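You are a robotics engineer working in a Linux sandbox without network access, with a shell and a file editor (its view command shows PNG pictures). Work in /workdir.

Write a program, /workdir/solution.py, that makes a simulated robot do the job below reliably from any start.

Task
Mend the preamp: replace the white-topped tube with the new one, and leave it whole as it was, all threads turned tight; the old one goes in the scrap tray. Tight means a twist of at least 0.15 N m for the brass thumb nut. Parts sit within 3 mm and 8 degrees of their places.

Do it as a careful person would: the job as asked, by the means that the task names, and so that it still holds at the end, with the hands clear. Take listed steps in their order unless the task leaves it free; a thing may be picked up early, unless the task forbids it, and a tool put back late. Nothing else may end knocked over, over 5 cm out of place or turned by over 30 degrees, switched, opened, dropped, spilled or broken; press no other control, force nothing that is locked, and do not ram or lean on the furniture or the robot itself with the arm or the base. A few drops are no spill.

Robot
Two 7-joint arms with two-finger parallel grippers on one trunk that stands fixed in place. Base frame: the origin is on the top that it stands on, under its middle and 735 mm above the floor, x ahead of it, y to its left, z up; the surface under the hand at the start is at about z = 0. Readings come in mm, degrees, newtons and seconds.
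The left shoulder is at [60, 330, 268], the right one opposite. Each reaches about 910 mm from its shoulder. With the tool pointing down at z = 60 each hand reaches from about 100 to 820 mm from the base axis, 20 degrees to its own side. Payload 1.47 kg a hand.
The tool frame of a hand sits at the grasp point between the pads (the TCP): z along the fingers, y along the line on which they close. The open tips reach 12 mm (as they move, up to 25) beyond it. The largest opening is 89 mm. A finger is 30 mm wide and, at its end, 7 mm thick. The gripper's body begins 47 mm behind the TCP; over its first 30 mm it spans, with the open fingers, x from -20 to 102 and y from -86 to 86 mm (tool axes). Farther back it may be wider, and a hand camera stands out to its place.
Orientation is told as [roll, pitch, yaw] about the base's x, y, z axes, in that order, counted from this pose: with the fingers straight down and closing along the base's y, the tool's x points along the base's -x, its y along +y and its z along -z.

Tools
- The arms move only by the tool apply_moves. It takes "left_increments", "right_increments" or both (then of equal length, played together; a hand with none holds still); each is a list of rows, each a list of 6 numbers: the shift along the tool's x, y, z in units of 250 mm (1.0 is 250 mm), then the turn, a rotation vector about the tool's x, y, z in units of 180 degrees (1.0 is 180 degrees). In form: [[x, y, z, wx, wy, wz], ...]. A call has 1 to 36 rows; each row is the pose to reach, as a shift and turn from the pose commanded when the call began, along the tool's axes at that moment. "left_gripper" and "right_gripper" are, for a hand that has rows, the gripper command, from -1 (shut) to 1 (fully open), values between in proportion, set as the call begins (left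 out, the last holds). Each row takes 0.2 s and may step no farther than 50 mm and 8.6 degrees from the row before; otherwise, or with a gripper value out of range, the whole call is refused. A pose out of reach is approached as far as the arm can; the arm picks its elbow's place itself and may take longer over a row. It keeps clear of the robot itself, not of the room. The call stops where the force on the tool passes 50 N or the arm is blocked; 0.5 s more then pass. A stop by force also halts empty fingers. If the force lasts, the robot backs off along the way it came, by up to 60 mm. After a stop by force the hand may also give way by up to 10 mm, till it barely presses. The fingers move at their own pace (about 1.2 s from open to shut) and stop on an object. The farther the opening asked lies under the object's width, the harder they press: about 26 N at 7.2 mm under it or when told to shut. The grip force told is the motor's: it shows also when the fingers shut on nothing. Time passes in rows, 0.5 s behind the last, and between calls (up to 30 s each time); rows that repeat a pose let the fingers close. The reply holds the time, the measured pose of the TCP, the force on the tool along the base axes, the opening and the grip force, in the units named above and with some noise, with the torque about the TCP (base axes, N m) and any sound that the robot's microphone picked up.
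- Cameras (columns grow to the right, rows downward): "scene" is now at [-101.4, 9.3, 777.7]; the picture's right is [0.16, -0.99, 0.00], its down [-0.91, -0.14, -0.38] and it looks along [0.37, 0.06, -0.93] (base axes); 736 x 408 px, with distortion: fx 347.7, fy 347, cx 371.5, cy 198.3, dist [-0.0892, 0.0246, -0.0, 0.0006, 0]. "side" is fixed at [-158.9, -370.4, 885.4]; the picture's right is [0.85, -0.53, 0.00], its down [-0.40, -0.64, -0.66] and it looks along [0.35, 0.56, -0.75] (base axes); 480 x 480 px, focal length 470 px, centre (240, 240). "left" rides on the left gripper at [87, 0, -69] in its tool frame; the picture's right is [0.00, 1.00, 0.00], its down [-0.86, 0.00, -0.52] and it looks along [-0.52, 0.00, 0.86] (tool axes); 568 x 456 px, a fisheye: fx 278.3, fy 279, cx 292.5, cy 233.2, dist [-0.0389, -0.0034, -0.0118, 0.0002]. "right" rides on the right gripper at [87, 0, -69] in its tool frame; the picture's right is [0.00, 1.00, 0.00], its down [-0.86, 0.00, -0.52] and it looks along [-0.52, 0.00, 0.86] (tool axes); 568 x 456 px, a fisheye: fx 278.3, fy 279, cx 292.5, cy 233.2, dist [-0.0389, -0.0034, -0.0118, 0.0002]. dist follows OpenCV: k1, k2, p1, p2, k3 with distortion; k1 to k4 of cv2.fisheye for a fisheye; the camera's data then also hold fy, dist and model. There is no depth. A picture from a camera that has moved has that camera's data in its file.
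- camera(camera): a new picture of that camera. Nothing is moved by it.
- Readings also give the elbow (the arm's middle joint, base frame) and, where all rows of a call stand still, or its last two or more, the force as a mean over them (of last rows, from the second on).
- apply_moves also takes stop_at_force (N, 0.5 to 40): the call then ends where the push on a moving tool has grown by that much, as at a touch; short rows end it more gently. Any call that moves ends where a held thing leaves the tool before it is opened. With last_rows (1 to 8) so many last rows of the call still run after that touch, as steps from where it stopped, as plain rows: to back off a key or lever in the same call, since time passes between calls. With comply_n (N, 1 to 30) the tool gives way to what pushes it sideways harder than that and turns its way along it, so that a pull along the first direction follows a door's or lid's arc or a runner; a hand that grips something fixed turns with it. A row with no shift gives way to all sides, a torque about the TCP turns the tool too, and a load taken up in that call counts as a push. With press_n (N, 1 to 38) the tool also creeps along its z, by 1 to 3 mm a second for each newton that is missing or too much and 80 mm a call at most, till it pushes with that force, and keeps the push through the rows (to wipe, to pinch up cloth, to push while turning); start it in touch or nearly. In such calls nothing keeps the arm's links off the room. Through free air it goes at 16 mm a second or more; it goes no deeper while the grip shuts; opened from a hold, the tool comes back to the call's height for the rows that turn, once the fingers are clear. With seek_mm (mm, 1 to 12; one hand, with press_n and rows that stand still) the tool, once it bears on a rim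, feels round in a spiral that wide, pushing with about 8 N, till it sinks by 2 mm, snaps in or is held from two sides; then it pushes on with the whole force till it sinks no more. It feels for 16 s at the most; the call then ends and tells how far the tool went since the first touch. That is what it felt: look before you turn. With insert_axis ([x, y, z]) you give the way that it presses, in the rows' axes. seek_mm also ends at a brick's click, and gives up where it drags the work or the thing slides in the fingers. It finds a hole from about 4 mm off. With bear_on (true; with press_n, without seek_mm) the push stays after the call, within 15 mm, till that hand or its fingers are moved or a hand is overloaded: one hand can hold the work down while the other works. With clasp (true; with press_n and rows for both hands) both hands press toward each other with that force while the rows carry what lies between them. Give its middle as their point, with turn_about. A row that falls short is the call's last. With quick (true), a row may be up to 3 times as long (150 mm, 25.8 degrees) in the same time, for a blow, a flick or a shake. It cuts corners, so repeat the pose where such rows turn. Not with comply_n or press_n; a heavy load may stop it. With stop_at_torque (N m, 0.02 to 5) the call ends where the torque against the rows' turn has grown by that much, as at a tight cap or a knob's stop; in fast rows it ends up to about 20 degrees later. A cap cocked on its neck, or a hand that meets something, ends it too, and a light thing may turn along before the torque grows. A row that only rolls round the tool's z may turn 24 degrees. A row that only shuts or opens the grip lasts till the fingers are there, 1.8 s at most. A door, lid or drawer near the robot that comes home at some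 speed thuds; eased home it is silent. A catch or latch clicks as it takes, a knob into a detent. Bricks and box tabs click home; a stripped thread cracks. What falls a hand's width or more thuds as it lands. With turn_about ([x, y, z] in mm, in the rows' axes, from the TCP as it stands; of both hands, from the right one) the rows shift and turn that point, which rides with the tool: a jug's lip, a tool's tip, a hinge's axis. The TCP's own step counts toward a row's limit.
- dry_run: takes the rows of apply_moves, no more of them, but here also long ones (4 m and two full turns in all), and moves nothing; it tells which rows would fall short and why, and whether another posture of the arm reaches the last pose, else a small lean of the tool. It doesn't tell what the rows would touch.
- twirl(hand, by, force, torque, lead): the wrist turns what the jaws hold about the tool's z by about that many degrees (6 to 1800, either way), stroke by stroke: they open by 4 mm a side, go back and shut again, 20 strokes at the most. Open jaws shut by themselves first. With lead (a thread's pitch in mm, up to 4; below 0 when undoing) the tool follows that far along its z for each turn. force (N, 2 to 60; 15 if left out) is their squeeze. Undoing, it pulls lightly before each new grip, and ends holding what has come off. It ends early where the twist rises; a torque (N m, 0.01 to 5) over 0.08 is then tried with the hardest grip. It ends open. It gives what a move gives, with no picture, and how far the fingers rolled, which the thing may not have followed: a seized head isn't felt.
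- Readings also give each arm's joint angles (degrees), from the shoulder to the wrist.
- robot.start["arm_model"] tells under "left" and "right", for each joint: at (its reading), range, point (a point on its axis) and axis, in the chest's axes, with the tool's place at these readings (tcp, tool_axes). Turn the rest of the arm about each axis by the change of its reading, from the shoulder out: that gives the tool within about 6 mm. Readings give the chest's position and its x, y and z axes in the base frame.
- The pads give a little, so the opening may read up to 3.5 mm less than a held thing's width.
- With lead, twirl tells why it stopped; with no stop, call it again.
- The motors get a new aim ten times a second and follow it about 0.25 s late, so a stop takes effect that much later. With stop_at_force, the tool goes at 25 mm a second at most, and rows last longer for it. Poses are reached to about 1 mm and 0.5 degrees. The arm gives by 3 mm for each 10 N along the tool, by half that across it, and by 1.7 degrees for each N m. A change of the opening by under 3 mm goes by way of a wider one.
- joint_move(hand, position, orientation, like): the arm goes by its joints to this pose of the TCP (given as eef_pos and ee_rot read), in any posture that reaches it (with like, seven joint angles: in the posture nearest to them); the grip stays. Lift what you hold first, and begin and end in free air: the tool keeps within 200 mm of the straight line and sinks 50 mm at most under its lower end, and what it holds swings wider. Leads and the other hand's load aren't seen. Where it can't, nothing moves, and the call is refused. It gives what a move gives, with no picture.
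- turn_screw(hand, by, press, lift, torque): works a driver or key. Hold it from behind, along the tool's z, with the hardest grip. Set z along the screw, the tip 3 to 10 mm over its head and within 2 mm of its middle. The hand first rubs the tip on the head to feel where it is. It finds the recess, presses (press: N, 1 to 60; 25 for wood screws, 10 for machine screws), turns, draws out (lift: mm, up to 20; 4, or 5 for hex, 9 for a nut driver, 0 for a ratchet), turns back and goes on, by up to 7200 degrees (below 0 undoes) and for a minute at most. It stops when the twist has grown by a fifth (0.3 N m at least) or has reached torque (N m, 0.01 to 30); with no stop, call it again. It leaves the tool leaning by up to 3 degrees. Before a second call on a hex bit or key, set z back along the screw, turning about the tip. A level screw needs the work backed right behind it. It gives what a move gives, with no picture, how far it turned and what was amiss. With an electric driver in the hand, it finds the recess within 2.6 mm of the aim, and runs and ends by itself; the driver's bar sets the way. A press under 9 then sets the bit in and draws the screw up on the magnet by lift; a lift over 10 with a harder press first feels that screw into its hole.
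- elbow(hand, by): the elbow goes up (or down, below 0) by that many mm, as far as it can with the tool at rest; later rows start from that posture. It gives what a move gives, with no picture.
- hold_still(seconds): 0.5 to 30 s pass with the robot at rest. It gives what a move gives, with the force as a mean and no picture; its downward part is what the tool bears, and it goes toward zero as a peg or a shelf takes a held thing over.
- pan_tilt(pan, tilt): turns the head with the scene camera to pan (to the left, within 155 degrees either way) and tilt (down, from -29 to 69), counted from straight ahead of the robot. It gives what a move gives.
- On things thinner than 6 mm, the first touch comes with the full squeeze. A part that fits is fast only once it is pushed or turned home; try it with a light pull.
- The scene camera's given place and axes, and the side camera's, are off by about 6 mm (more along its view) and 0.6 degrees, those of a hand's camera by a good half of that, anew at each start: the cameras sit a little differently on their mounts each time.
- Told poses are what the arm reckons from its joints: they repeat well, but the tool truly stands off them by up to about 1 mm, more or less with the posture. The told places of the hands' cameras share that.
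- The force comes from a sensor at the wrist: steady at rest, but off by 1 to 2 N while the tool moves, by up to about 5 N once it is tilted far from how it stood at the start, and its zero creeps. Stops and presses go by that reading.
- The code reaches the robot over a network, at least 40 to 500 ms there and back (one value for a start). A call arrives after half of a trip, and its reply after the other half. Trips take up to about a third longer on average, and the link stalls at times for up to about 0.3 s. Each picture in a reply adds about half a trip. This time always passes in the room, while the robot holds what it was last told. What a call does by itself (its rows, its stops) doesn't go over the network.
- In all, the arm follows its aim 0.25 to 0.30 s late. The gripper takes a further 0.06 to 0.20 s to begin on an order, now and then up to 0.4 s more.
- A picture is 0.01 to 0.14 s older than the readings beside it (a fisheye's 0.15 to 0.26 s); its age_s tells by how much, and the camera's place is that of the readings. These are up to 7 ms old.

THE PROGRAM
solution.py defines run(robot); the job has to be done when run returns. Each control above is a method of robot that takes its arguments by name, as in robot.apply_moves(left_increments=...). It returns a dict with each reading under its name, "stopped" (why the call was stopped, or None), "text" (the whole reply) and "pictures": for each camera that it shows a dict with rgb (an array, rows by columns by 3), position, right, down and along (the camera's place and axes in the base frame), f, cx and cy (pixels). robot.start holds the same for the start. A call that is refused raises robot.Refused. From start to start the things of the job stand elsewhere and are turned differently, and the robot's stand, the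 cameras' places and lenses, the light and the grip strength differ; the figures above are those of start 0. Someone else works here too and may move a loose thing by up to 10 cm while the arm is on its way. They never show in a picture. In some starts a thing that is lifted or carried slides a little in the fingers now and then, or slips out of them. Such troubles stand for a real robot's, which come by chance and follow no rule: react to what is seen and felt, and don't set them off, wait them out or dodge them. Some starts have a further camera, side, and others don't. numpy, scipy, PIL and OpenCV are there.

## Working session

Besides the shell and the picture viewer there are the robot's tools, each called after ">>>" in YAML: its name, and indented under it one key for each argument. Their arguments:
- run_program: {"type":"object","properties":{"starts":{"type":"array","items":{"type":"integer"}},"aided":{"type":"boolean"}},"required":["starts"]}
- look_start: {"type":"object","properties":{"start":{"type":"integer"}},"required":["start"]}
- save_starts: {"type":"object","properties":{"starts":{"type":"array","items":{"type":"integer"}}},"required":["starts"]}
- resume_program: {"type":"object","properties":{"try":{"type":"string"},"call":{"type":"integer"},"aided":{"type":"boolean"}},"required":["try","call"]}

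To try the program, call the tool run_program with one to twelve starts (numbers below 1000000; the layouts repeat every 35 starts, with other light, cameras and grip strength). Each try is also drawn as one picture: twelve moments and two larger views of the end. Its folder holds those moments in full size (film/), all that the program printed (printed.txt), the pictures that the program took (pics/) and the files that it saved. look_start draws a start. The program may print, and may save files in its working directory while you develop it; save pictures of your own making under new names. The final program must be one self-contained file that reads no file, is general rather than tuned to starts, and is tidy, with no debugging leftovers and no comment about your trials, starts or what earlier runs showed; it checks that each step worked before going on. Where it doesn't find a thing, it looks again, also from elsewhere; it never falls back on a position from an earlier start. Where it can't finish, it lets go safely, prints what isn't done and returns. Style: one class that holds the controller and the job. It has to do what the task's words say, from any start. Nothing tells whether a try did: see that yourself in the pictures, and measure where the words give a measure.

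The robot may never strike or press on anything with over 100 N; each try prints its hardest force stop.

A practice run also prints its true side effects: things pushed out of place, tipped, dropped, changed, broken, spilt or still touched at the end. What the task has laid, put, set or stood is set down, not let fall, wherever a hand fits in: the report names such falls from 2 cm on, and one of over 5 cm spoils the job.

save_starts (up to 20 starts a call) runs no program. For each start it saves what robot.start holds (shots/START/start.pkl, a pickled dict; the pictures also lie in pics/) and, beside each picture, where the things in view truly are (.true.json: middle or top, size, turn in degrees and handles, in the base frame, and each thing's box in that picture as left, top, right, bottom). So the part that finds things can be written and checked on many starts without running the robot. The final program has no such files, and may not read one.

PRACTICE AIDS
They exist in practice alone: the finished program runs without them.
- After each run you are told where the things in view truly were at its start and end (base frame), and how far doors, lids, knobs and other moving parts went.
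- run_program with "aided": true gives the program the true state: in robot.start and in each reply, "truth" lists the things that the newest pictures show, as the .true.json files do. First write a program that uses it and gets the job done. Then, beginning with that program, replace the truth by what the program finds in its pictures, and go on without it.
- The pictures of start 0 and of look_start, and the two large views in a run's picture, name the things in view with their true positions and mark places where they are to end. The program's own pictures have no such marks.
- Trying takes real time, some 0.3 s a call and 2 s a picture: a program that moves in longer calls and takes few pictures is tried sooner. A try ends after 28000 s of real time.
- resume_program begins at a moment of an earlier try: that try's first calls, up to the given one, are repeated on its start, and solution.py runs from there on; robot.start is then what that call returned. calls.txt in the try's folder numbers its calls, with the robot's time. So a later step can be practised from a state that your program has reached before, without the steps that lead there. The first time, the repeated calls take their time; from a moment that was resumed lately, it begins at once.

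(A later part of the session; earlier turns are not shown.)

```bash
cd /workdir && sed -n 1,400p src/c_job.py
```

```text
# ---------------------------------------------------------------------------------- the job

class PreampRepair:
    """Drives one arm at a time, keeps track of where things are, and does the job.

    A step that finds something amiss raises RuntimeError. It is then begun again, from a new look.
    """

    def __init__(self, robot):
        self.robot, self.readings = robot, dict(robot.start)
        self.models = {hand: Record(chest=np.array(robot.start["chest position"], float),
                                    **{key: np.array(value, float) for key, value in told.items()})
                       for hand, told in robot.start["arm_model"].items()}
        self.mounts = {hand: np.zeros(6) for hand in HANDS}
        self.hand = self.aim = self.held = None
        self.preamp = self.board = self.socket = None
        # What is on the preamp, with its v; which tube is the old one is settled on sight.
        self.fitted = {"cage": 0, "left nut": STUD_V, "right nut": -STUD_V,
                       "old tube": -SOCKET_V, "other tube": SOCKET_V}
        self.loose = {}  # the solids of things that lie about
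        self.last_seen = {}
        self.first_looks = [self.view(*item) for item in robot.start["pictures"].items()]

    def run(self):
        steps = [("find the preamp and the tray", self.survey),
                 ("stand the new tube ready", self.ready_tube),
                 ("take off the left nut", partial(self.remove_nut, "left nut")),
                 ("take off the right nut", partial(self.remove_nut, "right nut")),
                 ("take off the cage", self.remove_cage),
                 ("put the old tube in the tray", self.scrap_tube),
                 ("fit the new tube", self.fit_tube),
                 ("put the cage back", self.fit_cage),
                 ("tighten the right nut", partial(self.fit_nut, "right nut", -STUD_V)),
                 ("tighten the left nut", partial(self.fit_nut, "left nut", STUD_V)),
                 ("try the right nut again", partial(self.try_nut, "right nut", -STUD_V)),
                 ("move the hands clear", self.withdraw)]
        for done, (words, step) in enumerate(steps):
            if not any(self.attempt(words, step) or self.recover() for _ in range(5)):
                self.attempt("move the hands clear", self.withdraw)
                print("Not done:", "; ".join(words for words, _ in steps[done:-1] or steps[-1:]))
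                return
        print("The preamp is mended.")

    def attempt(self, words, step):
        try:
            step()
        except (RuntimeError, self.robot.Refused) as trouble:
            print(f"Trying to {words}: {trouble}")
            return False
        return True

    def recover(self):
        """Leaves the hand empty and in free air."""
        for _ in range(3):
            if self.held:
                self.attempt(f"set the {self.held.name} down", self.set_aside)
            if self.hand and not self.held:
                self.attempt("let go", self.release)
            if not self.hand or self.attempt("draw back", self.withdraw) and not self.held:
                return

    # ------------------------------------------------------------------------------ moving

    def call(self, control, **arguments):
        reply = getattr(self.robot, control)(**arguments)
        self.readings.update(reply)
        return reply

    def reading(self, name, hand=None):
        return np.array(self.readings[f"{hand or self.hand}_{name}"], float)

    def measured(self, hand=None):
        turn = Rotation.from_euler("xyz", self.reading("ee_rot", hand), degrees=True).as_matrix()
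        return pose(self.reading("eef_pos", hand), turn @ downward(0),
                    float(self.reading("grip_width", hand)))

    def increments(self, rows):
        return {f"{self.hand}_increments": (np.array(rows) / ROW_UNITS).tolist()}

    def rows_to(self, path):
        """Rows of mm and degrees through these poses; the turn may grow beyond half a circle."""
        rows = [np.zeros(6)]
        for goal in path:
            turn = turn_between(self.aim.tool, goal.tool)
            turn = min(turn, turn - 360 * unit(turn), key=lambda way: np.linalg.norm(way - rows[-1][3:]))
            rows.append(np.r_[(goal.position - self.aim.position) @ self.aim.tool, turn])
        return rows[1:]

    def play(self, rows, **options):
        """Plays rows of mm and degrees, and tells whether something stopped them."""
        reply = self.call("apply_moves", **self.increments(rows), **options)
        if reply["stopped"] or "press_n" in options:
            self.aim = self.measured()
        else:
            self.aim = pose(self.aim.position + self.aim.tool @ rows[-1][:3],
                            self.aim.tool @ turned(rows[-1][3:], 1))
        if self.held and self.reading("grip_width") < self.held.width - 5:
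            name, self.held = self.held.name, None
            self.last_seen[name] = np.r_[self.aim.position[:2], self.floor(self.aim.position) + 15]
            raise RuntimeError(f"the {name} slipped out")
        return bool(reply["stopped"])

    def follow(self, *path, pace=45, **options):
        """Goes through poses in straight steps, and tells whether something stopped the hand."""
        steps = []
        for a, b in zip((self.aim,) + path, path):
            count = int(max(np.linalg.norm(b.position - a.position) / pace,
                            np.linalg.norm(turn_between(a.tool, b.tool)) / 7.5)) + 1
            steps += [between(a, b, (i + 1) / count) for i in range(count)]
        return any(self.play(self.rows_to(steps[i:i + 22]), **options) for i in range(0, len(steps), 22))

    def move(self, *path, **options):
        """A move through free air, which has to arrive."""
        for way in (path, path[-1:]):
            if self.follow(*way, way[-1], **options):
                raise RuntimeError(f"the hand was stopped ({self.readings['stopped']})")
            now = self.measured()
            if (np.linalg.norm(now.position - self.aim.position) < 3
                    and np.linalg.norm(turn_between(now.tool, self.aim.tool)) < 2):
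                self.aim = between(self.aim, now, 0.5)
                return
            self.aim = now
        raise RuntimeError("the arm fell short")

    def grip(self, opening):
        self.play(np.zeros((1, 6)), **{f"{self.hand}_gripper": 2 * opening / WIDE_OPEN - 1})

    def shut_on(self, name, width):
        self.grip(0)
        if abs(self.reading("grip_width") - width) > 3.5:
            raise RuntimeError(f"the fingers missed the {name}")

    def twist(self, angle, lead=0, pace=23, **options):
        """Rolls the hand, clockwise from above, and sinks it by lead for each full turn."""
        shares = np.linspace(0, 1, int(abs(angle) / pace) + 2)[1:, None]
        return self.play(shares * [0, 0, lead * angle / 360, 0, 0, angle], **options)

    def swing_to(self, hand, angles):
        goal = arm_at(self.models[hand], angles)
        turn = Rotation.from_matrix(goal.tool @ downward(0)).as_euler("xyz", degrees=True)
        self.call("joint_move", hand=hand, position=goal.position.tolist(), orientation=turn.tolist(),
                  like=list(angles))
        if np.linalg.norm(self.measured(hand).position - goal.position) > 30:
            raise RuntimeError(f"the {hand} arm didn't get out of the way")

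    def use(self, hand):
        """Makes this hand the working one, with the other one parked."""
        if hand != self.hand:
            if self.hand:
                self.withdraw()
            self.hand, other = None, HANDS[1 - HANDS.index(hand)]
            self.swing_to(other, PARKED[other])
            self.swing_to(hand, READY[hand])
            self.hand, self.aim = hand, self.measured(hand)

    def withdraw(self):
        """Takes the working arm back to its ready posture, high over the things."""
        if not self.go_over([arm_at(self.models[self.hand], READY[self.hand])], 0):
            self.follow(raised(self.aim, max(330 - self.aim.position[2], 0)))
        self.swing_to(self.hand, READY[self.hand])
        self.aim = self.measured()

    def solids(self, *without, back=140):
        """What stands on the table, as boxes with rounded corners."""
        preamp, board = self.preamp, self.board
        things = {name: post(self.on_preamp(v, 0), 3, (CHASSIS, STUD_TOP))
                  for name, v in (("left stud", STUD_V), ("right stud", -STUD_V))} | self.loose
        # Leaflet and shirts may begin right behind the mat, but not where a part is seen to lie.
        back = max([back] + [(self.last_seen[name] - np.r_[board[:2], 0]) @ heading(board[2]) + 45
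                            for name in self.last_seen if name != "tray"])
        for name, v in self.fitted.items():
            point = self.on_preamp(v, 0)
            things[name] = (block(preamp, *CAGE, (CHASSIS, CAGE_TOP)) if name == "cage" else
                            post(point, 13, (CAGE_TOP, CAGE_TOP + NUT_HEIGHT)) if "nut" in name else
                            post(point, 15, (CHASSIS, CHASSIS + TUBE_LENGTH)))
        return ([solid for name, solid in things.items() if name not in without]
                + [block(preamp, *BODY, (MAT, CHASSIS)), block(preamp, *TRANSFORMER, (CHASSIS, 76)),
                   block(preamp, *CAPACITORS, (CHASSIS, 76), 12), block(preamp, *KNOBS, (MAT, 34))]
                + [post(self.on_preamp(v, 0), 4, (CHASSIS, CAGE_TOP - 2)) for v in (STUD_V, -STUD_V)]
                + [post(ring, 20, (MAT, 24)) for ring in placed(board, RING_STANDS)]
                + [block(board, (back + 40 * k, 500), (-550, 550) if k < 2 else (-330, 260), (0, 55 + 55 * k))
                   for k in range(5)]
                + [post(model.point[0], 63, (0, 330)) for model in self.models.values()]
                + [block((0, 0, 0), (-55, 75), (-45, 45), (0, 130), 30), post((-25, 0), 40, (0, 700))])

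    def on_preamp(self, v, z):
        return placed(self.preamp, [[0, v, z]])[0]

    def workable(self, goals, without=(), height=HOVER, load=None, hand=None):
        """Those poses that the hand can sink to from a height, the cheapest and roomiest first."""
        solids, model = self.solids(*without), self.models[hand or self.hand]
        queue = sorted((goal.cost, k, False, goal) for k, goal in enumerate(goals))
        while queue:
            cost, k, has_room, goal = heappop(queue)
            if has_room:
                arms = (posture(model, raised(goal, lift)) for lift in {0, height})
                if all(arm.fits and arm_room(arm, solids) > 0 for arm in arms):
                    yield pose(goal.position, goal.tool, goal.opening, cost)
                continue
            room = 12
            for lift in sorted({0, height / 2, height}):
                if room > 0:
                    room = min(room, hand_room(raised(goal, lift), solids, load))
            if room > 0:
                heappush(queue, (cost + 12 - room, k, True, goal))

    def route(self, goal):
        """A clear way to a pose, over the things if need be; None if there is none."""
        model, solids, load = self.models[self.hand], self.solids(), self.held and self.held.points
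        opening = max(float(self.reading("grip_width")), 0 if self.held else goal.opening)

        def room(at):
            return min(hand_room(pose(at.position, at.tool, opening), solids, load), arm_room(at, solids))

        for height in (0, 140, 180, 220, 260, 300):
            ends = [raised(end, max(height - end.position[2], 0)) for end in (self.aim, goal)]
            a, b = (posture(model, end) for end in ends)
            count = int(max(np.abs(b.angles - a.angles).max() / 7,
                            np.linalg.norm(b.position - a.position) / 35))
            path = [arm_at(model, angles) for angles in np.linspace(a.angles, b.angles, count + 2)]
            need = min(15, min(room(a), room(b)) - 1) if height < 300 else 2
            if b.fits and need > 0 and min(map(room, path)) > need:
                return path[:height > 0] + path[1:-1] + ends[1:] + [goal][:height > 0]
        return None

    def go_over(self, goals, height=HOVER):
        """Takes the hand to a height over the first of these poses that it can get to, if any."""
        if abs(self.reading("joint angles")[2]) > 45:
            self.call("elbow", hand=self.hand, by=200)
        for goal in islice(goals, 10):
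            path = self.route(raised(goal, height))
            if path:
                sketch = path[:-2:len(path) // 30 + 1] + path[-2:] + [goal]
                verdict = self.robot.dry_run(**self.increments(self.rows_to(sketch)))["text"]
                if "fall short" not in verdict:
                    if not self.held and abs(self.reading("grip_width") - goal.opening) > 3:
                        self.grip(goal.opening)
                    self.move(*path)
                    return goal
        return None

    def approach(self, goals, height=HOVER):
        if goal := self.go_over(goals, height):
            return goal
        raise RuntimeError("there is no clear way for the arm")

    def touch_down(self, goal, beyond=12):
        """Lowers the hand till it meets something, and tells how far over the goal that is."""
        if not self.follow(raised(goal, 7), pace=5, stop_at_force=5):
            self.follow(raised(goal, -beyond), pace=2, stop_at_force=4)
        return self.measured().position[2] - goal.position[2]

    def feel_into(self, goal, force, rim):
        """Lowers what the hand holds onto its seat, and tells how far it stays over it.

        Where it comes to stand on a rim, higher than that, the hand feels for the way in.
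        """
        if rim < self.touch_down(goal, 3) < 30:
            self.play(np.zeros((10, 6)), press_n=force, seek_mm=4)
        else:
            self.follow(raised(goal, -4), pace=1, stop_at_force=force)
        return self.measured().position[2] - goal.position[2]

    def comes_loose(self, force):
        """Tries what the fingers hold with a light pull."""
        start = self.aim
        if not self.follow(raised(start, 6), pace=1, stop_at_force=force):
            return True
        self.follow(start)
        return False

    def sink_to(self, goal):
        self.follow(goal, pace=5, stop_at_force=8)
        if self.measured().position[2] > goal.position[2] + 3:
            raise RuntimeError("the open fingers met something")

    def lift(self, load):
        """Lifts the thing that the fingers have shut on."""
        self.held, load.width, start = load, float(self.reading("grip_width")), self.aim
        self.loose.pop(load.name, None)
        self.fitted.pop(load.name, None)
        self.move(raised(start, 16), pace=4)
        self.move(raised(start, HOVER), pace=20)

    def release(self):
        opening = float(self.reading("grip_width"))
        if self.held or self.reading("grasp_force") > 5 and opening > 5:
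            self.held = None
            self.grip(min(max(opening, 15) + 12, WIDE_OPEN))
        self.move(raised(self.aim, np.clip(260 - self.aim.position[2], 0, HOVER)), pace=20)

    # ------------------------------------------------------------------------------ seeing

    def view(self, camera, picture):
        view = make_view(picture)
        if camera in HANDS:
            hand = self.measured(camera)
            view.tool = hand.tool
            remount(view, self.mounts[camera])
            blank_hand(view, hand)
        coarse = view.tones[::4, ::4]
        view.cast, view.level = np.nanmedian(tint(coarse)), np.nanpercentile(lightness(coarse), 60)
        return view

    def look(self, camera=None):
        camera = camera or self.hand
        if camera in HANDS:
            self.play(np.zeros((1, 6)))  # A picture is a little older than the readings.
        return self.view(camera, self.robot.camera(camera=camera)["pictures"][camera])

    def inspect(self, point, apart=90, stances=CLOSE_UP, without=()):
        """Pictures of a point from several sides, at least so many degrees apart."""
        solids, goals, chosen = self.solids(*without), [], []
        for cost, (back, height) in enumerate(stances):
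            for side in range(0, 360, 15):
                goal = pose(point + heading(side) * back + UP * height, downward(side - 180), cost=4 * cost)
                if (np.linalg.norm((goal.position - self.models[self.hand].point[0])[:2]) > 200
                        and not hidden(solids, goal.position + goal.tool @ HAND_CAMERA, point)):
                    goals.append(goal)
        while goal := next(self.workable(goals, height=0), None):
            chosen.append(goal)
            goals = [other for other in goals
                     if np.linalg.norm(turn_between(goal.tool, other.tool)) > apart - 1]
        chosen.sort(key=lambda goal: posture(self.models[self.hand], goal).angles[6],
                    reverse=bool(self.reading("joint angles")[6] > 0))
        return [self.look() for goal in chosen if self.go_over([goal], 0)]

    def overview(self, apart=90):
        if views := self.inspect(self.on_preamp(0, STUD_TOP + 3), apart, FROM_ABOVE):
            return views
        raise RuntimeError("there is no place to look from")

    def calibrate(self, views):
        """Finds the preamp's place and the camera's seat on the hand that fit all views of the nuts."""
        tops, sightings = [[0, v, CAGE_TOP + NUT_HEIGHT] for v in (-STUD_V, STUD_V)], []
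        for view in views:
            for k, guess in enumerate(placed(self.preamp, tops)):
                top, score = fit_nut([view], guess, (15, 15, 0))
                if score > 0.35:
                    sightings.append((view, k, project(view, top)))
        if min(sum(k == nut for _, k, _ in sightings) for nut in (0, 1)) < 2:
            self.first_looks += views
            raise RuntimeError("the nuts don't show")

        def misfit(x):
            for view in views:
                remount(view, x[:6])
            nuts = placed(x[6:], tops)
            return np.concatenate([(project(view, nuts[k]) - pixel) / 0.7 for view, k, pixel in sightings]
                                  + [x[:3] / 3, x[3:6] / 0.3])

        def slopes(x):
            return np.stack([(misfit(x + step) - misfit(x - step)) / 0.1 for step in np.eye(9) * 0.05], 1)

        best = least_squares(misfit, np.r_[self.mounts[self.hand], self.preamp], slopes, loss="soft_l1").x
        if np.median(np.abs(misfit(best))) > 2:
            raise RuntimeError("the views of the nuts don't agree")
        self.mounts[self.hand], self.preamp = best[:6], best[6:]

    def check_preamp(self, views):
        """Follows the preamp, should it have been pushed."""
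        solids = [solid for solid in self.solids() if solid.top > CHASSIS + 1]
        caged = "cage" in self.fitted

        def score(places, gap):
            return preamp_score(views, places, gap, caged, solids)

        place, value = fit_place(score, self.preamp, (8, 8, 3))
        if value < 0.25:
            place, value = fit_place(score, self.preamp, (110, 110, 30))
        if value < 0.25:
            raise RuntimeError("the preamp doesn't show")
        self.preamp = place

    def floor(self, points):
        """The height of what a loose thing would rest on at these points."""
        floors = [block(self.board, *BOARD, (0, MAT)), block(self.preamp, *BODY, (0, CHASSIS))]
        if "cage" in self.fitted:
            floors.append(block(self.preamp, *CAGE, (0, CAGE_TOP)))
        heights = [solid.top * (beside(solid, points) < 0) for solid in floors]
        for name, solid in self.loose.items():
            if name in ("cage", "tray"):
                heights.append((solid.top if name == "cage" else TRAY_FLOOR) * (beside(solid, points) < 0))
        return np.max(heights, 0)

    def spot(self, name, views, around, reach):
        """The named loose thing, if the views show it within reach of a point; else None."""
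        self.loose.pop(name, None)
        solids = self.solids(name, "tray", "left stud", "right stud", back=190)
        if not views:
            found = None
        elif name == "tray":
            found = spot_tray(views, around, reach)
        elif name == "cage":
            found = spot_cage(views, around, reach, self.preamp[2], self.floor)
        elif "nut" in name:
            found = spot_nut(views, around, reach, self.floor, solids)
        else:
            found = spot_tube(views, around, reach, self.floor, solids)
        if found:
```

```bash
cd /workdir && sed -n 400,800p src/c_job.py; cat src/debug.py
```

```text
        if found:
            self.loose[name], self.last_seen[name] = found.solid, found.centre
        return found

    def find(self, name, apart=120):
        """Looks at a loose thing from near by: where it was last, else wherever it shows from above."""
        for _ in range(4):
            point = self.last_seen.get(name)
            if point is not None:
                self.use(self.hand_for(name, point))
                views = [] if name == "cage" else self.inspect(point, apart, without=[name])
                if len(views) < 2:
                    views += self.inspect(np.r_[point[:2], CAGE_TOP - 10 if name == "cage" else STUD_TOP],
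                                          apart, FROM_ABOVE)
                found = self.spot(name, views, point, 25)
                if not found or found.score < 0.3:
                    found = self.spot(name, views, point, 140)
                if found and np.linalg.norm((found.centre - point)[:2]) < 35:
                    found.views = views
                    return found
                if found:
                    continue
            for hand in HANDS:
                self.use(hand)
                if self.spot(name, self.overview(), self.board, 520):
                    break
            else:
                break
        raise RuntimeError(f"the {name} isn't to be seen")

    def hand_for(self, name, point):
        far = np.linalg.norm((point - self.models["right"].point[0])[:2]) > 620
        return "left" if far and "tube" in name else "right"

    # ------------------------------------------------------------------------------ carrying

    def spots_for(self, name, lying=False):
        """Points where a thing may be put down, each with its cost."""
        if name == "old tube" and "tray" in self.loose:
            tray = self.loose["tray"]
            return [(tray.middle + tray.axes @ (u, 0, TRAY_FLOOR - tray.middle[2]), abs(u) / 2)
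                    for u in (0, -15, 15, -30, 30)]
        own, rate = (LYING_SPOT, 0.1) if lying else (WAITING[name], 1)
        others = (grid(np.arange(-20, 81, 20), [-215, -198]) if name == "cage" else
                  grid(np.arange(-10, 71, 20), [-200, -170, -300]) if lying else
                  grid(np.arange(40, 101, 15), np.arange(-220, -129, 15)))
        spots = np.vstack([own, others.reshape(-1, 2)])
        points = placed(self.board, np.c_[spots, MAT * (spots[:, 1] > BOARD[1][0])])
        return sorted(zip(points, rate * np.linalg.norm(spots - own, axis=1)), key=lambda spot: spot[1])

    def drops(self, load, hand=None, choice=None):
        """Workable poses that put a load down the way up that it is to rest."""
        points = load.points @ load.resting.T
        foot = np.r_[(points.min(0) + points.max(0))[:2] / 2, points[:, 2].min()]
        cage, scrap = load.name == "cage", load.name == "old tube"
        turns = [0] if cage else np.arange(-180, 180, 15)
        rate = 0.25 if load.lying and not scrap else 0.01
        goals = [pose(spot - turned(UP, turn) @ foot, turned(UP, turn) @ load.resting, 75 if cage else 42,
                      cost + rate * abs(turn))
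                 for spot, cost in self.spots_for(load.name, load.lying)[:choice] for turn in turns]
        return self.workable(goals, [load.name, "tray" * scrap], load=load.points, hand=hand)

    def set_aside(self):
        """Puts what the hand holds where it is to wait."""
        self.put(self.approach(self.drops(self.held)))

    def put(self, goal):
        name = self.held.name
        if not -11 < self.touch_down(goal) < 14:
            raise RuntimeError(f"the {name} didn't meet the ground where it should")
        points = self.aim.position + self.held.points @ self.aim.tool.T
        self.last_seen[name] = (points.min(0) + points.max(0)) / 2
        self.loose[name] = block((0, 0, 0), *np.c_[points.min(0), points.max(0)], 12 * (name != "cage"))
        self.release()

    def take_tube(self, tube, grasp, load):
        """Sees that a tube is still under the hand, and lifts it."""
        _, score = fit_tube([self.look()], tube, (2, 2, 0), self.solids(load.name, "tray", back=190))
        if score < 0.12:
            raise RuntimeError(f"the {load.name} isn't where it was")
        self.sink_to(grasp)
        self.shut_on(load.name, 27)
        self.lift(load)

    def carrying_plans(self, name, tube, hand):
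        """Ways for a hand to move a tube, as (cost, hand, grasp, load).

        A tube stands on its thin spigot, so it is stood up only if its lean is known exactly.
        """
        plans, all_grasps = [], tube_grasps(tube)
        for lying in {0: [False], FLAT_TILT: [False, True]}.get(tube.tilt, [True]):
            loads = [tube_load(name, tube, grasp, lying) for grasp in all_grasps]
            grasps = [grasp for grasp, load in zip(all_grasps, loads) if load.resting[2, 2] < -0.45]
            for grasp in islice(self.workable(grasps, [name], hand=hand), 8):
                load = tube_load(name, tube, grasp, lying)
                if drop := next(self.drops(load, hand, 4), None):
                    cost = grasp.cost + drop.cost + 40 * (lying and name == "new tube") + 2 * (hand != self.hand)
                    plans.append((cost, hand, grasp, load))
        return plans

    def fetch_tube(self, name, tube):
        """Lifts a tube in a grasp with which it can be put where it is to go."""
        plans = [plan for hand in HANDS[:1 if name in self.fitted else 2]
                 for plan in self.carrying_plans(name, tube, hand)]
        for _, hand, grasp, load in sorted(plans, key=lambda plan: plan[0])[:12]:
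            self.use(hand)
            if self.go_over([grasp]):
                return self.take_tube(tube, grasp, load)
        if name not in self.fitted:
            self.drag(name, tube_shape(tube.centre, tube.axis), tube.centre + UP * GLASS_RADIUS, tube_grasps(tube))
        raise RuntimeError(f"the fingers found no room round the {name}")

    def drag(self, name, points, top, grasps):
        """Drags a thing, with the shut fingers on its top, to where there is room for a grasp."""
        solids, steps = self.solids(name), []
        walls = [solid for solid in solids if solid.top > points[:, 2].min() + 5]
        for step in np.vstack([length * heading(np.arange(0, 360, 15)) for length in (20, 30, 45)]):
            gaps = [min(distance(wall, points + share * step).min() for wall in walls)
                    for share in np.linspace(0, 1, 5)]
            if min(gaps) > min(gaps[0], 2) - 1:
                steps.append((max(hand_room(shifted(grasp, step), solids) for grasp in grasps[::5]), step))
        starts = [pose(top + UP * tip_reach(0), downward(yaw), 0) for yaw in range(0, 360, 15)]
        for _, step in sorted(steps, key=lambda rated: -rated[0])[:12]:
            goals = [start for start in starts if hand_room(shifted(start, step), solids) > 0]
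            for hand in sorted(HANDS, key=lambda hand: hand != self.hand):
                if any(self.workable(goals, [name], hand=hand)):
                    self.use(hand)
                    if abs(self.touch_down(self.approach(self.workable(goals, [name])), 8)) < 7:
                        self.follow(shifted(self.aim, step), pace=2, press_n=4)
                    return

    # ------------------------------------------------------------------------------ the steps

    def survey(self):
        self.preamp, score = caged_preamp(self.first_looks)
        self.board = self.preamp
        if score < 0.4:
            for hand in HANDS:
                self.use(hand)
                self.first_looks += [self.look(), self.look("scene")]
            raise RuntimeError("the preamp doesn't show")
        views = []
        for hand in ("left", "right"):
            self.use(hand)
            overview = self.overview()
            self.calibrate(overview)
            views += overview
        solids = self.solids()
        self.board, _ = fit_place(lambda places, gap: outline_score(
            views, places, BOARD, MAT, greyness, gap, solids), self.preamp, (8, 8, 2))
        self.spot("tray", views, self.board, 700)
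        self.spot("new tube", views, self.board, 520)
        if "tray" not in self.loose:
            self.find("tray")

    def ready_tube(self):
        """Gets the new tube to stand on the free end of the mat, and returns it."""
        name = "new tube"
        for _ in range(6):
            tube = self.find(name, 90)
            gaps = [np.linalg.norm((spot - tube.centre)[:2]) for spot, _ in self.spots_for(name)]
            if tube.tilt == 0 and (gaps[0] < 25 if "cage" in self.fitted else min(gaps) < 15):
                return tube
            self.fetch_tube(name, tube)
            self.set_aside()
        raise RuntimeError("the new tube won't stay standing")

    def sight_nut_on_stud(self, name, v, turn):
        """A nut's top as seen from both ends of a stroke, and the yaw at which the stroke begins.

        A stroke is half a turn, on the side that keeps the hand's camera off the left arm.
        """
        self.use("right")
        guess = self.on_preamp(v, CAGE_TOP + NUT_HEIGHT + 3)
        middle = bearing(guess - self.models["right"].point[0]) - 230
        views = []
        for yaw in (middle - turn / 2, middle + turn / 2):
            self.approach([pose(guess + UP * 55, downward(yaw), 45)], 0)
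            views.append(self.look())
        top, score = fit_nut(views, guess, (12, 12, 6))
        if score < 0.35:
            self.check_preamp(self.overview())
            raise RuntimeError(f"the {name} isn't on its stud")
        return top, middle + turn / 2

    def grip_nut_on_stud(self, name, v, turn):
        """Shuts the hand on a nut for a stroke, and tells the height of the nut's top."""
        top, yaw = self.sight_nut_on_stud(name, v, turn)
        grasp = pose(top + UP * (NUT_HOLD - NUT_HEIGHT + 0.5), downward(yaw))
        self.move(raised(grasp, 30))
        self.sink_to(grasp)
        self.shut_on(name, 24)
        return top[2]

    def regrip(self, name, angle):
        self.grip(34)
        self.twist(angle)
        self.shut_on(name, 24)

    def remove_nut(self, name):
        if name not in self.fitted:
            self.take_nut(name)
            return self.set_aside()
        top = self.grip_nut_on_stud(name, self.fitted[name], -180)
        for stroke in range(4 * THREAD_TURNS):
            self.twist(-180, PITCH)
            if (stroke + 1) / 2 * PITCH + top - CAGE_TOP - NUT_HEIGHT > THREAD_TURNS * PITCH:
                if self.comes_loose(5):
                    self.lift_nut(name)
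                    return self.set_aside()
            self.regrip(name, 180)
        raise RuntimeError(f"the {name} doesn't come off")

    def lift_nut(self, name):
        grasp = self.measured()
        self.lift(carried(name, nut_shape(grasp.position - UP * (NUT_HOLD - NUT_HEIGHT)), grasp))

    def take_nut(self, name):
        nut = self.find(name)
        grasps = [pose(nut.centre + UP * (NUT_HOLD - NUT_HEIGHT), downward(yaw), opening, 40 - opening)
                  for yaw in range(0, 360, 15) for opening in (40, 32)]
        grasp = self.go_over(self.workable(grasps, [name]))
        if not grasp:
            self.drag(name, nut_shape(nut.centre), nut.centre, grasps)
            raise RuntimeError(f"the fingers found no room round the {name}")
        top, score = fit_nut([self.look()], nut.centre, (3, 3, 0))
        if score < 0.3:
            raise RuntimeError(f"the {name} isn't where it was")
        self.sink_to(shifted(grasp, (top - nut.centre) / 2))
        self.shut_on(name, 24)
        self.lift_nut(name)

    def take_cage(self, place, top):
        grasp = self.approach([pose((*place[:2], top - CAGE_HEIGHT + CAGE_HOLD), downward(place[2] - 90), 78)])
        view = self.look()
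        if cage_score([view], [place], 2, top)[0] < 0.2:
            raise RuntimeError("the cage isn't where it was")
        self.sink_to(grasp)
        self.shut_on("cage", 56)
        self.lift(carried("cage", placed(place, shell(*CAGE, (top - CAGE_HEIGHT, top), spacing=14)), grasp))
        self.move(raised(grasp, CAGE_HEIGHT + 35), pace=20)

    def take_loose_cage(self):
        cage = self.find("cage")
        self.take_cage(cage.place, cage.centre[2])

    def remove_cage(self):
        if "cage" in self.fitted:
            self.check_preamp(self.overview(120))
            self.take_cage(self.preamp, CAGE_TOP)
        elif "cage" not in self.loose:
            self.take_loose_cage()
        if self.held:
            self.set_aside()

    def fitted_tube(self, v):
        return Record(centre=self.on_preamp(v, CHASSIS + 1 + TUBE_LENGTH / 2), axis=UP, tilt=0)

    def inspect_open_preamp(self):
        views = self.overview()
        self.check_preamp(views)
        return views

    def scrap_tube(self):
        name = "old tube"
        if name in self.fitted:
            views = self.inspect_open_preamp()
            white = {v: whiteness(views, self.fitted_tube(v)) for v in (-SOCKET_V, SOCKET_V)}
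            if not np.ptp(list(white.values())) > 0.15:
                raise RuntimeError("neither tube's top is plainly white")
            self.socket = max(white, key=white.get)
            self.fitted.update({name: self.socket, "other tube": -self.socket})
            tube = self.fitted_tube(self.socket)
        else:
            tube = self.find(name, 90)
            if beside(self.find("tray").solid, tube.centre) < -5:
                return
        self.fetch_tube(name, tube)
        for _ in range(3):
            expected = self.last_seen["tray"]
            goal = self.approach(self.drops(self.held))
            tray = self.spot("tray", [self.look()], expected, 160)
            if tray is None:
                self.set_aside()
                raise RuntimeError("the tray isn't where it was")
            if np.linalg.norm(tray.centre - expected) < 8:
                break
        self.put(goal)
        tube = self.spot(name, self.inspect(self.last_seen[name], 120, without=[name, "tray"]),
                         self.last_seen[name], 110)
        if tube and beside(self.loose["tray"], tube.centre) > -5:
            raise RuntimeError("the old tube is beside the tray")

    def fit_tube(self):
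        if "new tube" not in self.fitted:
            self.insert_tube()
        for _ in range(4):
            views, tube = self.inspect_open_preamp(), self.fitted_tube(self.socket)
            solids = self.solids("new tube")
            tube.centre, score = fit_tube(views, tube, (2, 2, 0), solids)
            mark = mark_bearing(views, tube, solids)
            if score < 0.1 or mark is None:
                raise RuntimeError("the new tube doesn't show in its socket")
            askew = wrapped(mark - self.preamp[2] - 180)
            if abs(askew) < 4:
                return
            self.sink_to(self.approach(
                [pose(self.on_preamp(self.socket, CHASSIS + 1 + TUBE_HOLD), downward(self.preamp[2] + askew - 90), 42)]))
            self.shut_on("new tube", 27)
            self.twist(askew, pace=3, stop_at_torque=0.15)
            self.release()
        raise RuntimeError("the new tube sits askew")

    def insert_tube(self):
        name = "new tube"
        tube = self.ready_tube()
        solids = self.solids(name)
        mark = mark_bearing(tube.views, tube, solids)
        if mark is None:
            mark = mark_bearing(self.inspect(tube.centre, 45, without=[name]), tube, solids)
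        if mark is None:
            raise RuntimeError("the new tube's red mark doesn't show")
        hold = tube.centre + UP * (TUBE_HOLD - TUBE_LENGTH / 2)
        grasp = self.approach(self.workable(
            [pose(hold, downward(mark - 180 + turn), 45, cost) for turn, cost in FITTING_TURNS], [name]))
        self.take_tube(tube, grasp, tube_load(name, tube, grasp))
        seat = self.on_preamp(self.socket, CHASSIS + 1 + TUBE_HOLD)
        goal = pose(seat, turned(UP, self.preamp[2] + 180 - mark) @ grasp.tool, 27)
        self.approach([goal], 100)
        if self.feel_into(goal, 20, 8) > 3:
            self.feel_into(goal, 20, 3)
        if self.measured().position[2] > seat[2] + 8 or self.comes_loose(3):
            raise RuntimeError("the new tube's pins don't go in")
        self.fitted[name] = self.socket
        self.release()

    def fit_cage(self):
        if "cage" not in self.fitted:
            self.take_loose_cage()
            goal = pose(self.on_preamp(0, CHASSIS + CAGE_HOLD), downward(self.preamp[2] - 90))
            self.approach([goal], CAGE_HEIGHT + 35)
            hand, view = self.measured(), self.look()
            top = hand.position[2] - CAGE_HOLD + CAGE_HEIGHT
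            place, score = climb(lambda places: hole_score([view], places, top),
                                 (*hand.position[:2], self.preamp[2]), (2, 10, 0), 3, 10)
            if score > 0.2:
                goal = shifted(goal, np.r_[hand.position[:2] - place[:2], 0])
                self.move(raised(goal, CAGE_HEIGHT + 35))
            if self.feel_into(goal, 8, 9) < 9:  # Lifted a little, it hangs square again.
                goal = pose(np.r_[self.aim.position[:2], goal.position[2]], goal.tool)
                self.follow(raised(goal, 6), pace=2)
            if self.feel_into(goal, 8, 30) > 5:
                self.move(raised(goal, CAGE_HEIGHT + 35), pace=10)
                raise RuntimeError("the cage doesn't go over the tubes and its studs")
            self.fitted["cage"] = 0
            self.release()
        self.check_preamp(self.overview(120))

    def fit_nut(self, name, v):
        if name not in self.fitted:
            self.take_nut(name)
            seat = self.on_preamp(v, CAGE_TOP + THREAD_TURNS * PITCH + NUT_HOLD)
            goal = self.approach([pose(seat, downward(self.preamp[2] - 180))], 40)
            if self.feel_into(goal, 5, 3) > 3:
                raise RuntimeError(f"the {name} doesn't go over its stud")
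            self.fitted[name] = v
            self.release()
        self.grip_nut_on_stud(name, v, 180)
        start, snug = self.aim, False
        for _ in range(5 * THREAD_TURNS):
            if snug and self.turn_tight():
                break
            snug = not snug and self.twist(180, PITCH, 15, stop_at_torque=0.12)
            self.regrip(name, 45 - (turn_between(start.tool, self.aim.tool)[2] + 45) % 360)
        else:
            raise RuntimeError(f"the {name} doesn't get tight")
        self.release()
        top, _ = self.sight_nut_on_stud(name, v, -180)
        if top[2] > CAGE_TOP + NUT_HEIGHT + 2.5:
            self.remove_nut(name)
            raise RuntimeError(f"the {name} got tight before it was down")

    def turn_tight(self):
        """Turns a snug nut on with the hardest grip, and tells whether it held against the twist."""
        reply = self.call("twirl", hand=self.hand, by=90, torque=TIGHT, lead=PITCH)
        self.aim = self.measured()
        return "torque asked for" in (reply["stopped"] or "")

    def try_nut(self, name, v):
        """Sees to it that a nut is still tight once the other one has drawn the cage down."""
        self.grip_nut_on_stud(name, v, 180)
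        if not self.turn_tight():
            self.release()
            self.fit_nut(name, v)
        self.release()


def run(robot):
    PreampRepair(robot).run()
import pickle,time,os
np.set_printoptions(precision=1,suppress=True,linewidth=220)
LOG=open('log.txt','w',buffering=1)
def log(*a): print(*a,file=LOG)
class Spy:
    def __init__(s,r): s.r=r;s.start=r.start;s.Refused=r.Refused;s.n=0;s.job=None;s.truth=None
    def __getattr__(s,name):
        def f(**kw):
            s.n+=1
            if s.n>1300: raise SystemExit('dev guard: calls')
            try: rep=getattr(s.r,name)(**kw)
            except s.Refused as e: log(s.n,name,'REFUSED',e);raise
            h=kw.get('hand') or s.job.hand
            if rep.get('truth'): s.truth=rep['truth']
            if name=='dry_run':
                if 'fall short' in rep['text']: log(s.n,'dry',rep['text'][:230])
            elif name=='camera':
                j=s.job;p=dict(rep['pictures'][kw['camera']]);p['state']={k:v for k,v in j.readings.items() if k not in('pictures','text','arm_model','truth')};p['truth']=rep.get('truth');p['job']=state(j)
                pickle.dump(p,open(f'v{s.n:04d}.pkl','wb'));log(s.n,'PIC',kw['camera'])
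            else:
                o={k.split('_',1)[-1] if 'gripper' in k else k:(round(v,2) if np.isscalar(v) and not isinstance(v,str) else len(v)) for k,v in kw.items() if k not in('position','orientation','hand','like')}
                n=o.pop(h+'_increments','J');snd=[l for l in rep['text'].split('\n') if 'heard' in l]
                if name=='twirl': log('   twirl:',[l for l in rep['text'].split('\n') if 'rolled' in l or 'stopped' in l])
                log(s.n,f"t{rep['time']:.0f}",h[0],n,o or '',np.array(rep[h+'_eef_pos']),np.array(rep[h+'_ee_rot']).round(),'F',np.array(rep[h+'_force']),'Mz',rep[h+'_moment'][2],'w',rep[h+'_grip_width'],'q',np.round(rep[h+'_joint angles']).astype(int),('STOP '+rep['stopped'][:110]) if rep['stopped'] else '',*snd)
                if rep.get('truth') and 140<rep[h+'_eef_pos'][2]<160 and 20<rep[h+'_grip_width']<37: log('      nuts',[(int(t['centre'][1]),int(t['yaw'])) for t in rep['truth'] if 'nut' in t['name'] and t['centre'][2]>120])
                if rep[h+'_elbow'][2]<330: log('      LOW elbow',rep[h+'_elbow'])
            return rep
        return f
KEYS=('mounts','hand','aim','held','preamp','board','socket','fitted','loose','last_seen')
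def state(j): return {k:getattr(j,k) for k in KEYS}
def brief(x):
    if isinstance(x,Record): return '{'+' '.join(f'{k}={np.round(v,2).tolist()}' for k,v in vars(x).items() if k in('centre','axis','score','place'))+'}'
    if isinstance(x,tuple): return ' '.join(map(brief,x))
    return str(x if x is None else np.round(x,2).tolist())
def traced(name):
    f=globals()[name]
    def g(*a,**k):
        traced.depth+=1
        try: r=f(*a,**k)
        finally: traced.depth-=1
        if traced.depth==0: log('   =',name,brief(r))
        return r
    globals()[name]=g
traced.depth=0
for _n in('climb','fit_nut','fit_tube','fit_place','spot_tube','spot_nut','spot_cage','spot_tray','whiteness','mark_bearing','caged_preamp'): traced(_n)
def run(robot):
    spy=Spy(robot);skip=[]
    if RESUME:
        saved=pickle.load(open(RESUME,'rb'));spy.start={**saved['start'],**robot.start,'pictures':{}};spy.n=saved['n'];skip=saved['done']
    job=spy.job=PreampRepair(spy)
    if RESUME: vars(job).update(saved['job'])
    done=list(skip);fails=[];attempt=job.attempt
    def logged(words,step):
        if words in skip: return True
        log('##',words,'after call',spy.n,time.strftime('%H:%M:%S'),'preamp',job.preamp)
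        pickle.dump(dict(job=state(job),n=spy.n,done=done,start={k:v for k,v in spy.start.items() if k!='pictures'}),open(f's{spy.n:04d}.pkl','wb'))
        def told():
            try: step()
            except RuntimeError as e:
                log('!!',e);fails.append(words)
                if len(fails)>6 or fails.count(words)>3: raise SystemExit('dev guard')
                raise
        ok=attempt(words,told)
        if ok and words not in('draw back','let go') and not words.endswith(' down'): done.append(words)
        if spy.truth: log('   truth',[(t['name'][:9],*t.get('centre',t.get('top')),t.get('yaw'),t.get('tilt')) for t in spy.truth if 'shirt' not in t['name'] and 'leaf' not in t['name']].__repr__().replace('.0','').replace("'",''))
        return ok
    job.attempt=logged
    job.run()
```

```bash
cd /workdir && cat off.py t6.py t7.py lg.sh lq.sh build.py exp.py sub.py; ls runs | tail -30
```

```text
"offline helpers on top of job.py"
import pickle,glob,json,time,numpy as np,cv2
from job import *
np.set_printoptions(precision=2,suppress=True,linewidth=200)
class Fake:
    class Refused(Exception): pass
    def __init__(s,start): s.start=start
def fresh(s): return PreampRepair(Fake(pickle.load(open(f'/workdir/shots/{s%35}/start.pkl','rb'))))
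def load(j,f,hand='right'):
    p=pickle.load(open(f,'rb'));j.readings.update(p['state']);v=j.view(hand,p);v.rgb=p['rgb'];v.truth=p.get('truth');v.hand=j.measured(hand) if hand in HANDS else None;return v
def truth(s):
    T={}
    for f in glob.glob(f'/workdir/shots/{s%35}/pics/*.true.json'):
        for t in json.load(open(f))['things']: T[(t['name'],str(t.get('centre',t.get('top'))))]=t
    return list(T.values())
def get(T,name): return [t for t in T if t['name']==name]
S12=[0,1,2,6,10,11,13,18,19,22,24,34]
def surveyed(s):
    j=fresh(s);j.preamp,_=caged_preamp(j.first_looks);j.hand='right'
    V=[load(j,f'/workdir/runs/014_start{s}/R{k}.pkl') for k in range(5)];j.board=j.preamp;j.calibrate(V);j.board=j.preamp
    return j,V
def crop(v,P,lines=(),size=60,k=4,gain=1):
    u,w=project(v,np.array(P,float));M=np.array([[k,0,size*k/2-k*u],[0,k,size*k/2-k*w]],float)
    im=cv2.warpAffine(np.clip(v.rgb[:,:,::-1]*float(gain),0,255).astype(np.uint8),M,(int(size*k),int(size*k)),flags=cv2.INTER_CUBIC)
    for L in lines:
        for q in project(v,np.array(L,float).reshape(-1,3))@M[:,:2].T+M[:,2]:
            if np.isfinite(q).all() and abs(q).max()<1e4: cv2.circle(im,(int(round(q[0])),int(round(q[1]))),1,(0,255,0),-1)
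    return im
def sheet(ims,cols,f='/workdir/v/m.png'):
    ims=list(ims)+[ims[0]*0]*(-len(ims)%cols)
    cv2.imwrite(f,np.vstack([np.hstack(ims[i:i+cols]) for i in range(0,len(ims),cols)]))

def vload(run,n,j=None):
    f=f'/workdir/runs/{run}/v{n:04d}.pkl'
    if j is None:
        j=PreampRepair(Fake({**pickle.load(open('/workdir/shots/0/start.pkl','rb')),'pictures':{}}));vars(j).update(pickle.load(open(f,'rb'))['job'])
    return j,load(j,f,j.hand)
def vlist(run,a,b): return [n for n in sorted(int(f[-8:-4]) for f in glob.glob(f'/workdir/runs/{run}/v*.pkl')) if a<=n<=b]
from off import *
def go(run,a,b,point):
    L=vlist(run,a,b);j,_=vload(run,L[0]);V=[vload(run,n,j)[1] for n in L]
    t=j.spot('new tube',V,np.array(point,float),140)
    print(run,L,t and (t.centre,t.axis,round(t.tilt,1),round(t.score,2)))
    return j,t
def plans(j,t):
    P=sorted([p for h in HANDS for p in j.carrying_plans('new tube',t,h)],key=lambda p:p[0])
    for c,h,g,l in P[:2]:
        d=next(j.drops(l,h));ax=d.tool@g.tool.T@t.axis
        print('    ',round(c),h,'lay' if l.lying else 'stand',g.position,'lean',round(np.degrees(np.arccos(min(1,-g.tool[2,2])))),'open',g.opening,'->',d.position,'way',round(bearing(ax)),'j4',round(posture(j.models[h],raised(g,70)).angles[3]))
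    if not P: print('    none')
if __name__=='__main__':
  for a in(('026_start24',43,59,(155,404,14)),('026_start10',200,217,(337,35,46)),('026_start10',44,62,(331,598,14)),('026_start2',43,62,(338,330,36)),('026_start24',95,116,(338,-6,23))):
    j,t=go(*a)
    if t: plans(j,t)
  for s in(6,18,22):
    j,V=surveyed(s);T=[t for t in get(truth(s),'tube') if t['centre'][2]<60][0]
    t=j.spot('new tube',V,np.array(T['centre']),25);print(s,T['centre'],T['tilt'],t and (t.centre,t.axis,round(t.tilt,1),round(t.score,2)))
    if t: plans(j,t)
from off import *
for run in('031_start23','031_start0'):
    L=vlist(run,280,400);j,v=vload(run,L[-1]);print(j.loose['tray'].middle)
    t=j.fitted_tube(j.socket);G=tube_grasps(t)
    g=next(j.workable(G,['old tube']));l=tube_load('old tube',t,g);S=j.solids('old tube','tray')
    for yaw in range(0,360,45):
        p=pose(j.loose['tray'].middle*[1,1,0]+UP*69,downward(yaw),42);a=posture(j.models['right'],p);b=posture(j.models['right'],raised(p,70))
        print(yaw,round(hand_room(p,S,l.points)),a.fits,b.fits,round(arm_room(a,S)),round(arm_room(b,S)),a.angles.round())
#!/bin/bash
# lg.sh RUN FROM TO : compact log lines between call numbers
awk -v a=$2 -v b=$3 '{if($1~/^[0-9]+$/)n=$1} n>=a&&n<=b' runs/$1/log.txt | grep -v ' PIC \|   truth' | sed 's/\[ */[/g; s/  */ /g; s/\. / /g; s/\.\]/]/g' | sed 's/ q \[.*\] \(STOP\|heard\|$\)/ \1/' | cut -c1-${4:-170}
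#!/bin/bash
# lq.sh RUN FROM TO : pose and joints only
awk -v a=$2 -v b=$3 '{if($1~/^[0-9]+$/)n=$1} n>=a&&n<=b' runs/$1/log.txt | grep -v ' PIC \|   truth' | grep -v '^[0-9]* t[0-9]* [rl] 1 ' | sed 's/\[ */[/g; s/  */ /g; s/\. / /g; s/\.\]/]/g; s/ F \[.*\] Mz.* q / q/; s/ t[0-9]* / /; s/\.[0-9]//g' | cut -c1-${4:-120}
import sys
parts=[open(f'/workdir/src/{n}.py').read().rstrip('\n')+'\n' for n in('a_head','a_robot','b_see','c_job')]
code='\n\n'.join(parts)
open('/workdir/job.py','w').write(code)
if len(sys.argv)>1 and sys.argv[1]=='clean': open('/workdir/solution.py','w').write(code)
elif len(sys.argv)>1: open('/workdir/solution.py','w').write(code+'\n\nRESUME=%r\n'%(sys.argv[2] if len(sys.argv)>2 else None)+open('/workdir/src/debug.py').read())
import sys
code=open('/workdir/job.py').read()+'''
import pickle
np.set_printoptions(precision=2,suppress=True,linewidth=220)
def setup(robot,f):
    saved=pickle.load(open(f,'rb'))
    class P:
        start={**saved['start'],**robot.start,'pictures':{}};Refused=robot.Refused
        def __getattr__(s,n): return getattr(robot,n)
    j=PreampRepair(P());vars(j).update(saved['job']);j.aim=j.measured();return j
def st(j,tag='',names=('nut','cage','tube preamp')):
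    r=j.readings;T=[(t['name'][-4:],*[int(x) for x in t['centre']],int(t['yaw'])) for t in r.get('truth',[]) if any(n in t['name'] for n in names) and t['centre'][2]>60]
    print(tag,'yaw',r['right_ee_rot'][2],'Mz',r['right_moment'][2],'w',r['right_grip_width'],'F',r['right_force'],str(T).replace("'",'').replace(', ',' '),'S' if r['stopped'] else '',*[l for l in r['text'].split('\\n') if 'heard' in l])
'''+sys.stdin.read()
open('/workdir/solution.py','w').write(code)
def sub(f,a,b,n=1):
    f='/workdir/src/'+{'H':'a_head','R':'a_robot','S':'b_see','J':'c_job','D':'debug'}[f]+'.py'
    s=open(f).read();assert s.count(a)>=1,(f,a);assert n==0 or s.count(a)==n,(s.count(a),a);open(f,'w').write(s.replace(a,b))
017_start0
018_start0
019_start0
020_start0
021_start11
021_start3
022_start3
023_start3
024_start3
025_start3
026_start0
026_start10
026_start16
026_start2
026_start24
026_start7
027_start10
028_start10
029_start10
030_start10
031_start0
031_start10
031_start12
031_start18
031_start22
031_start23
031_start24
031_start34
031_start4
031_start6
```

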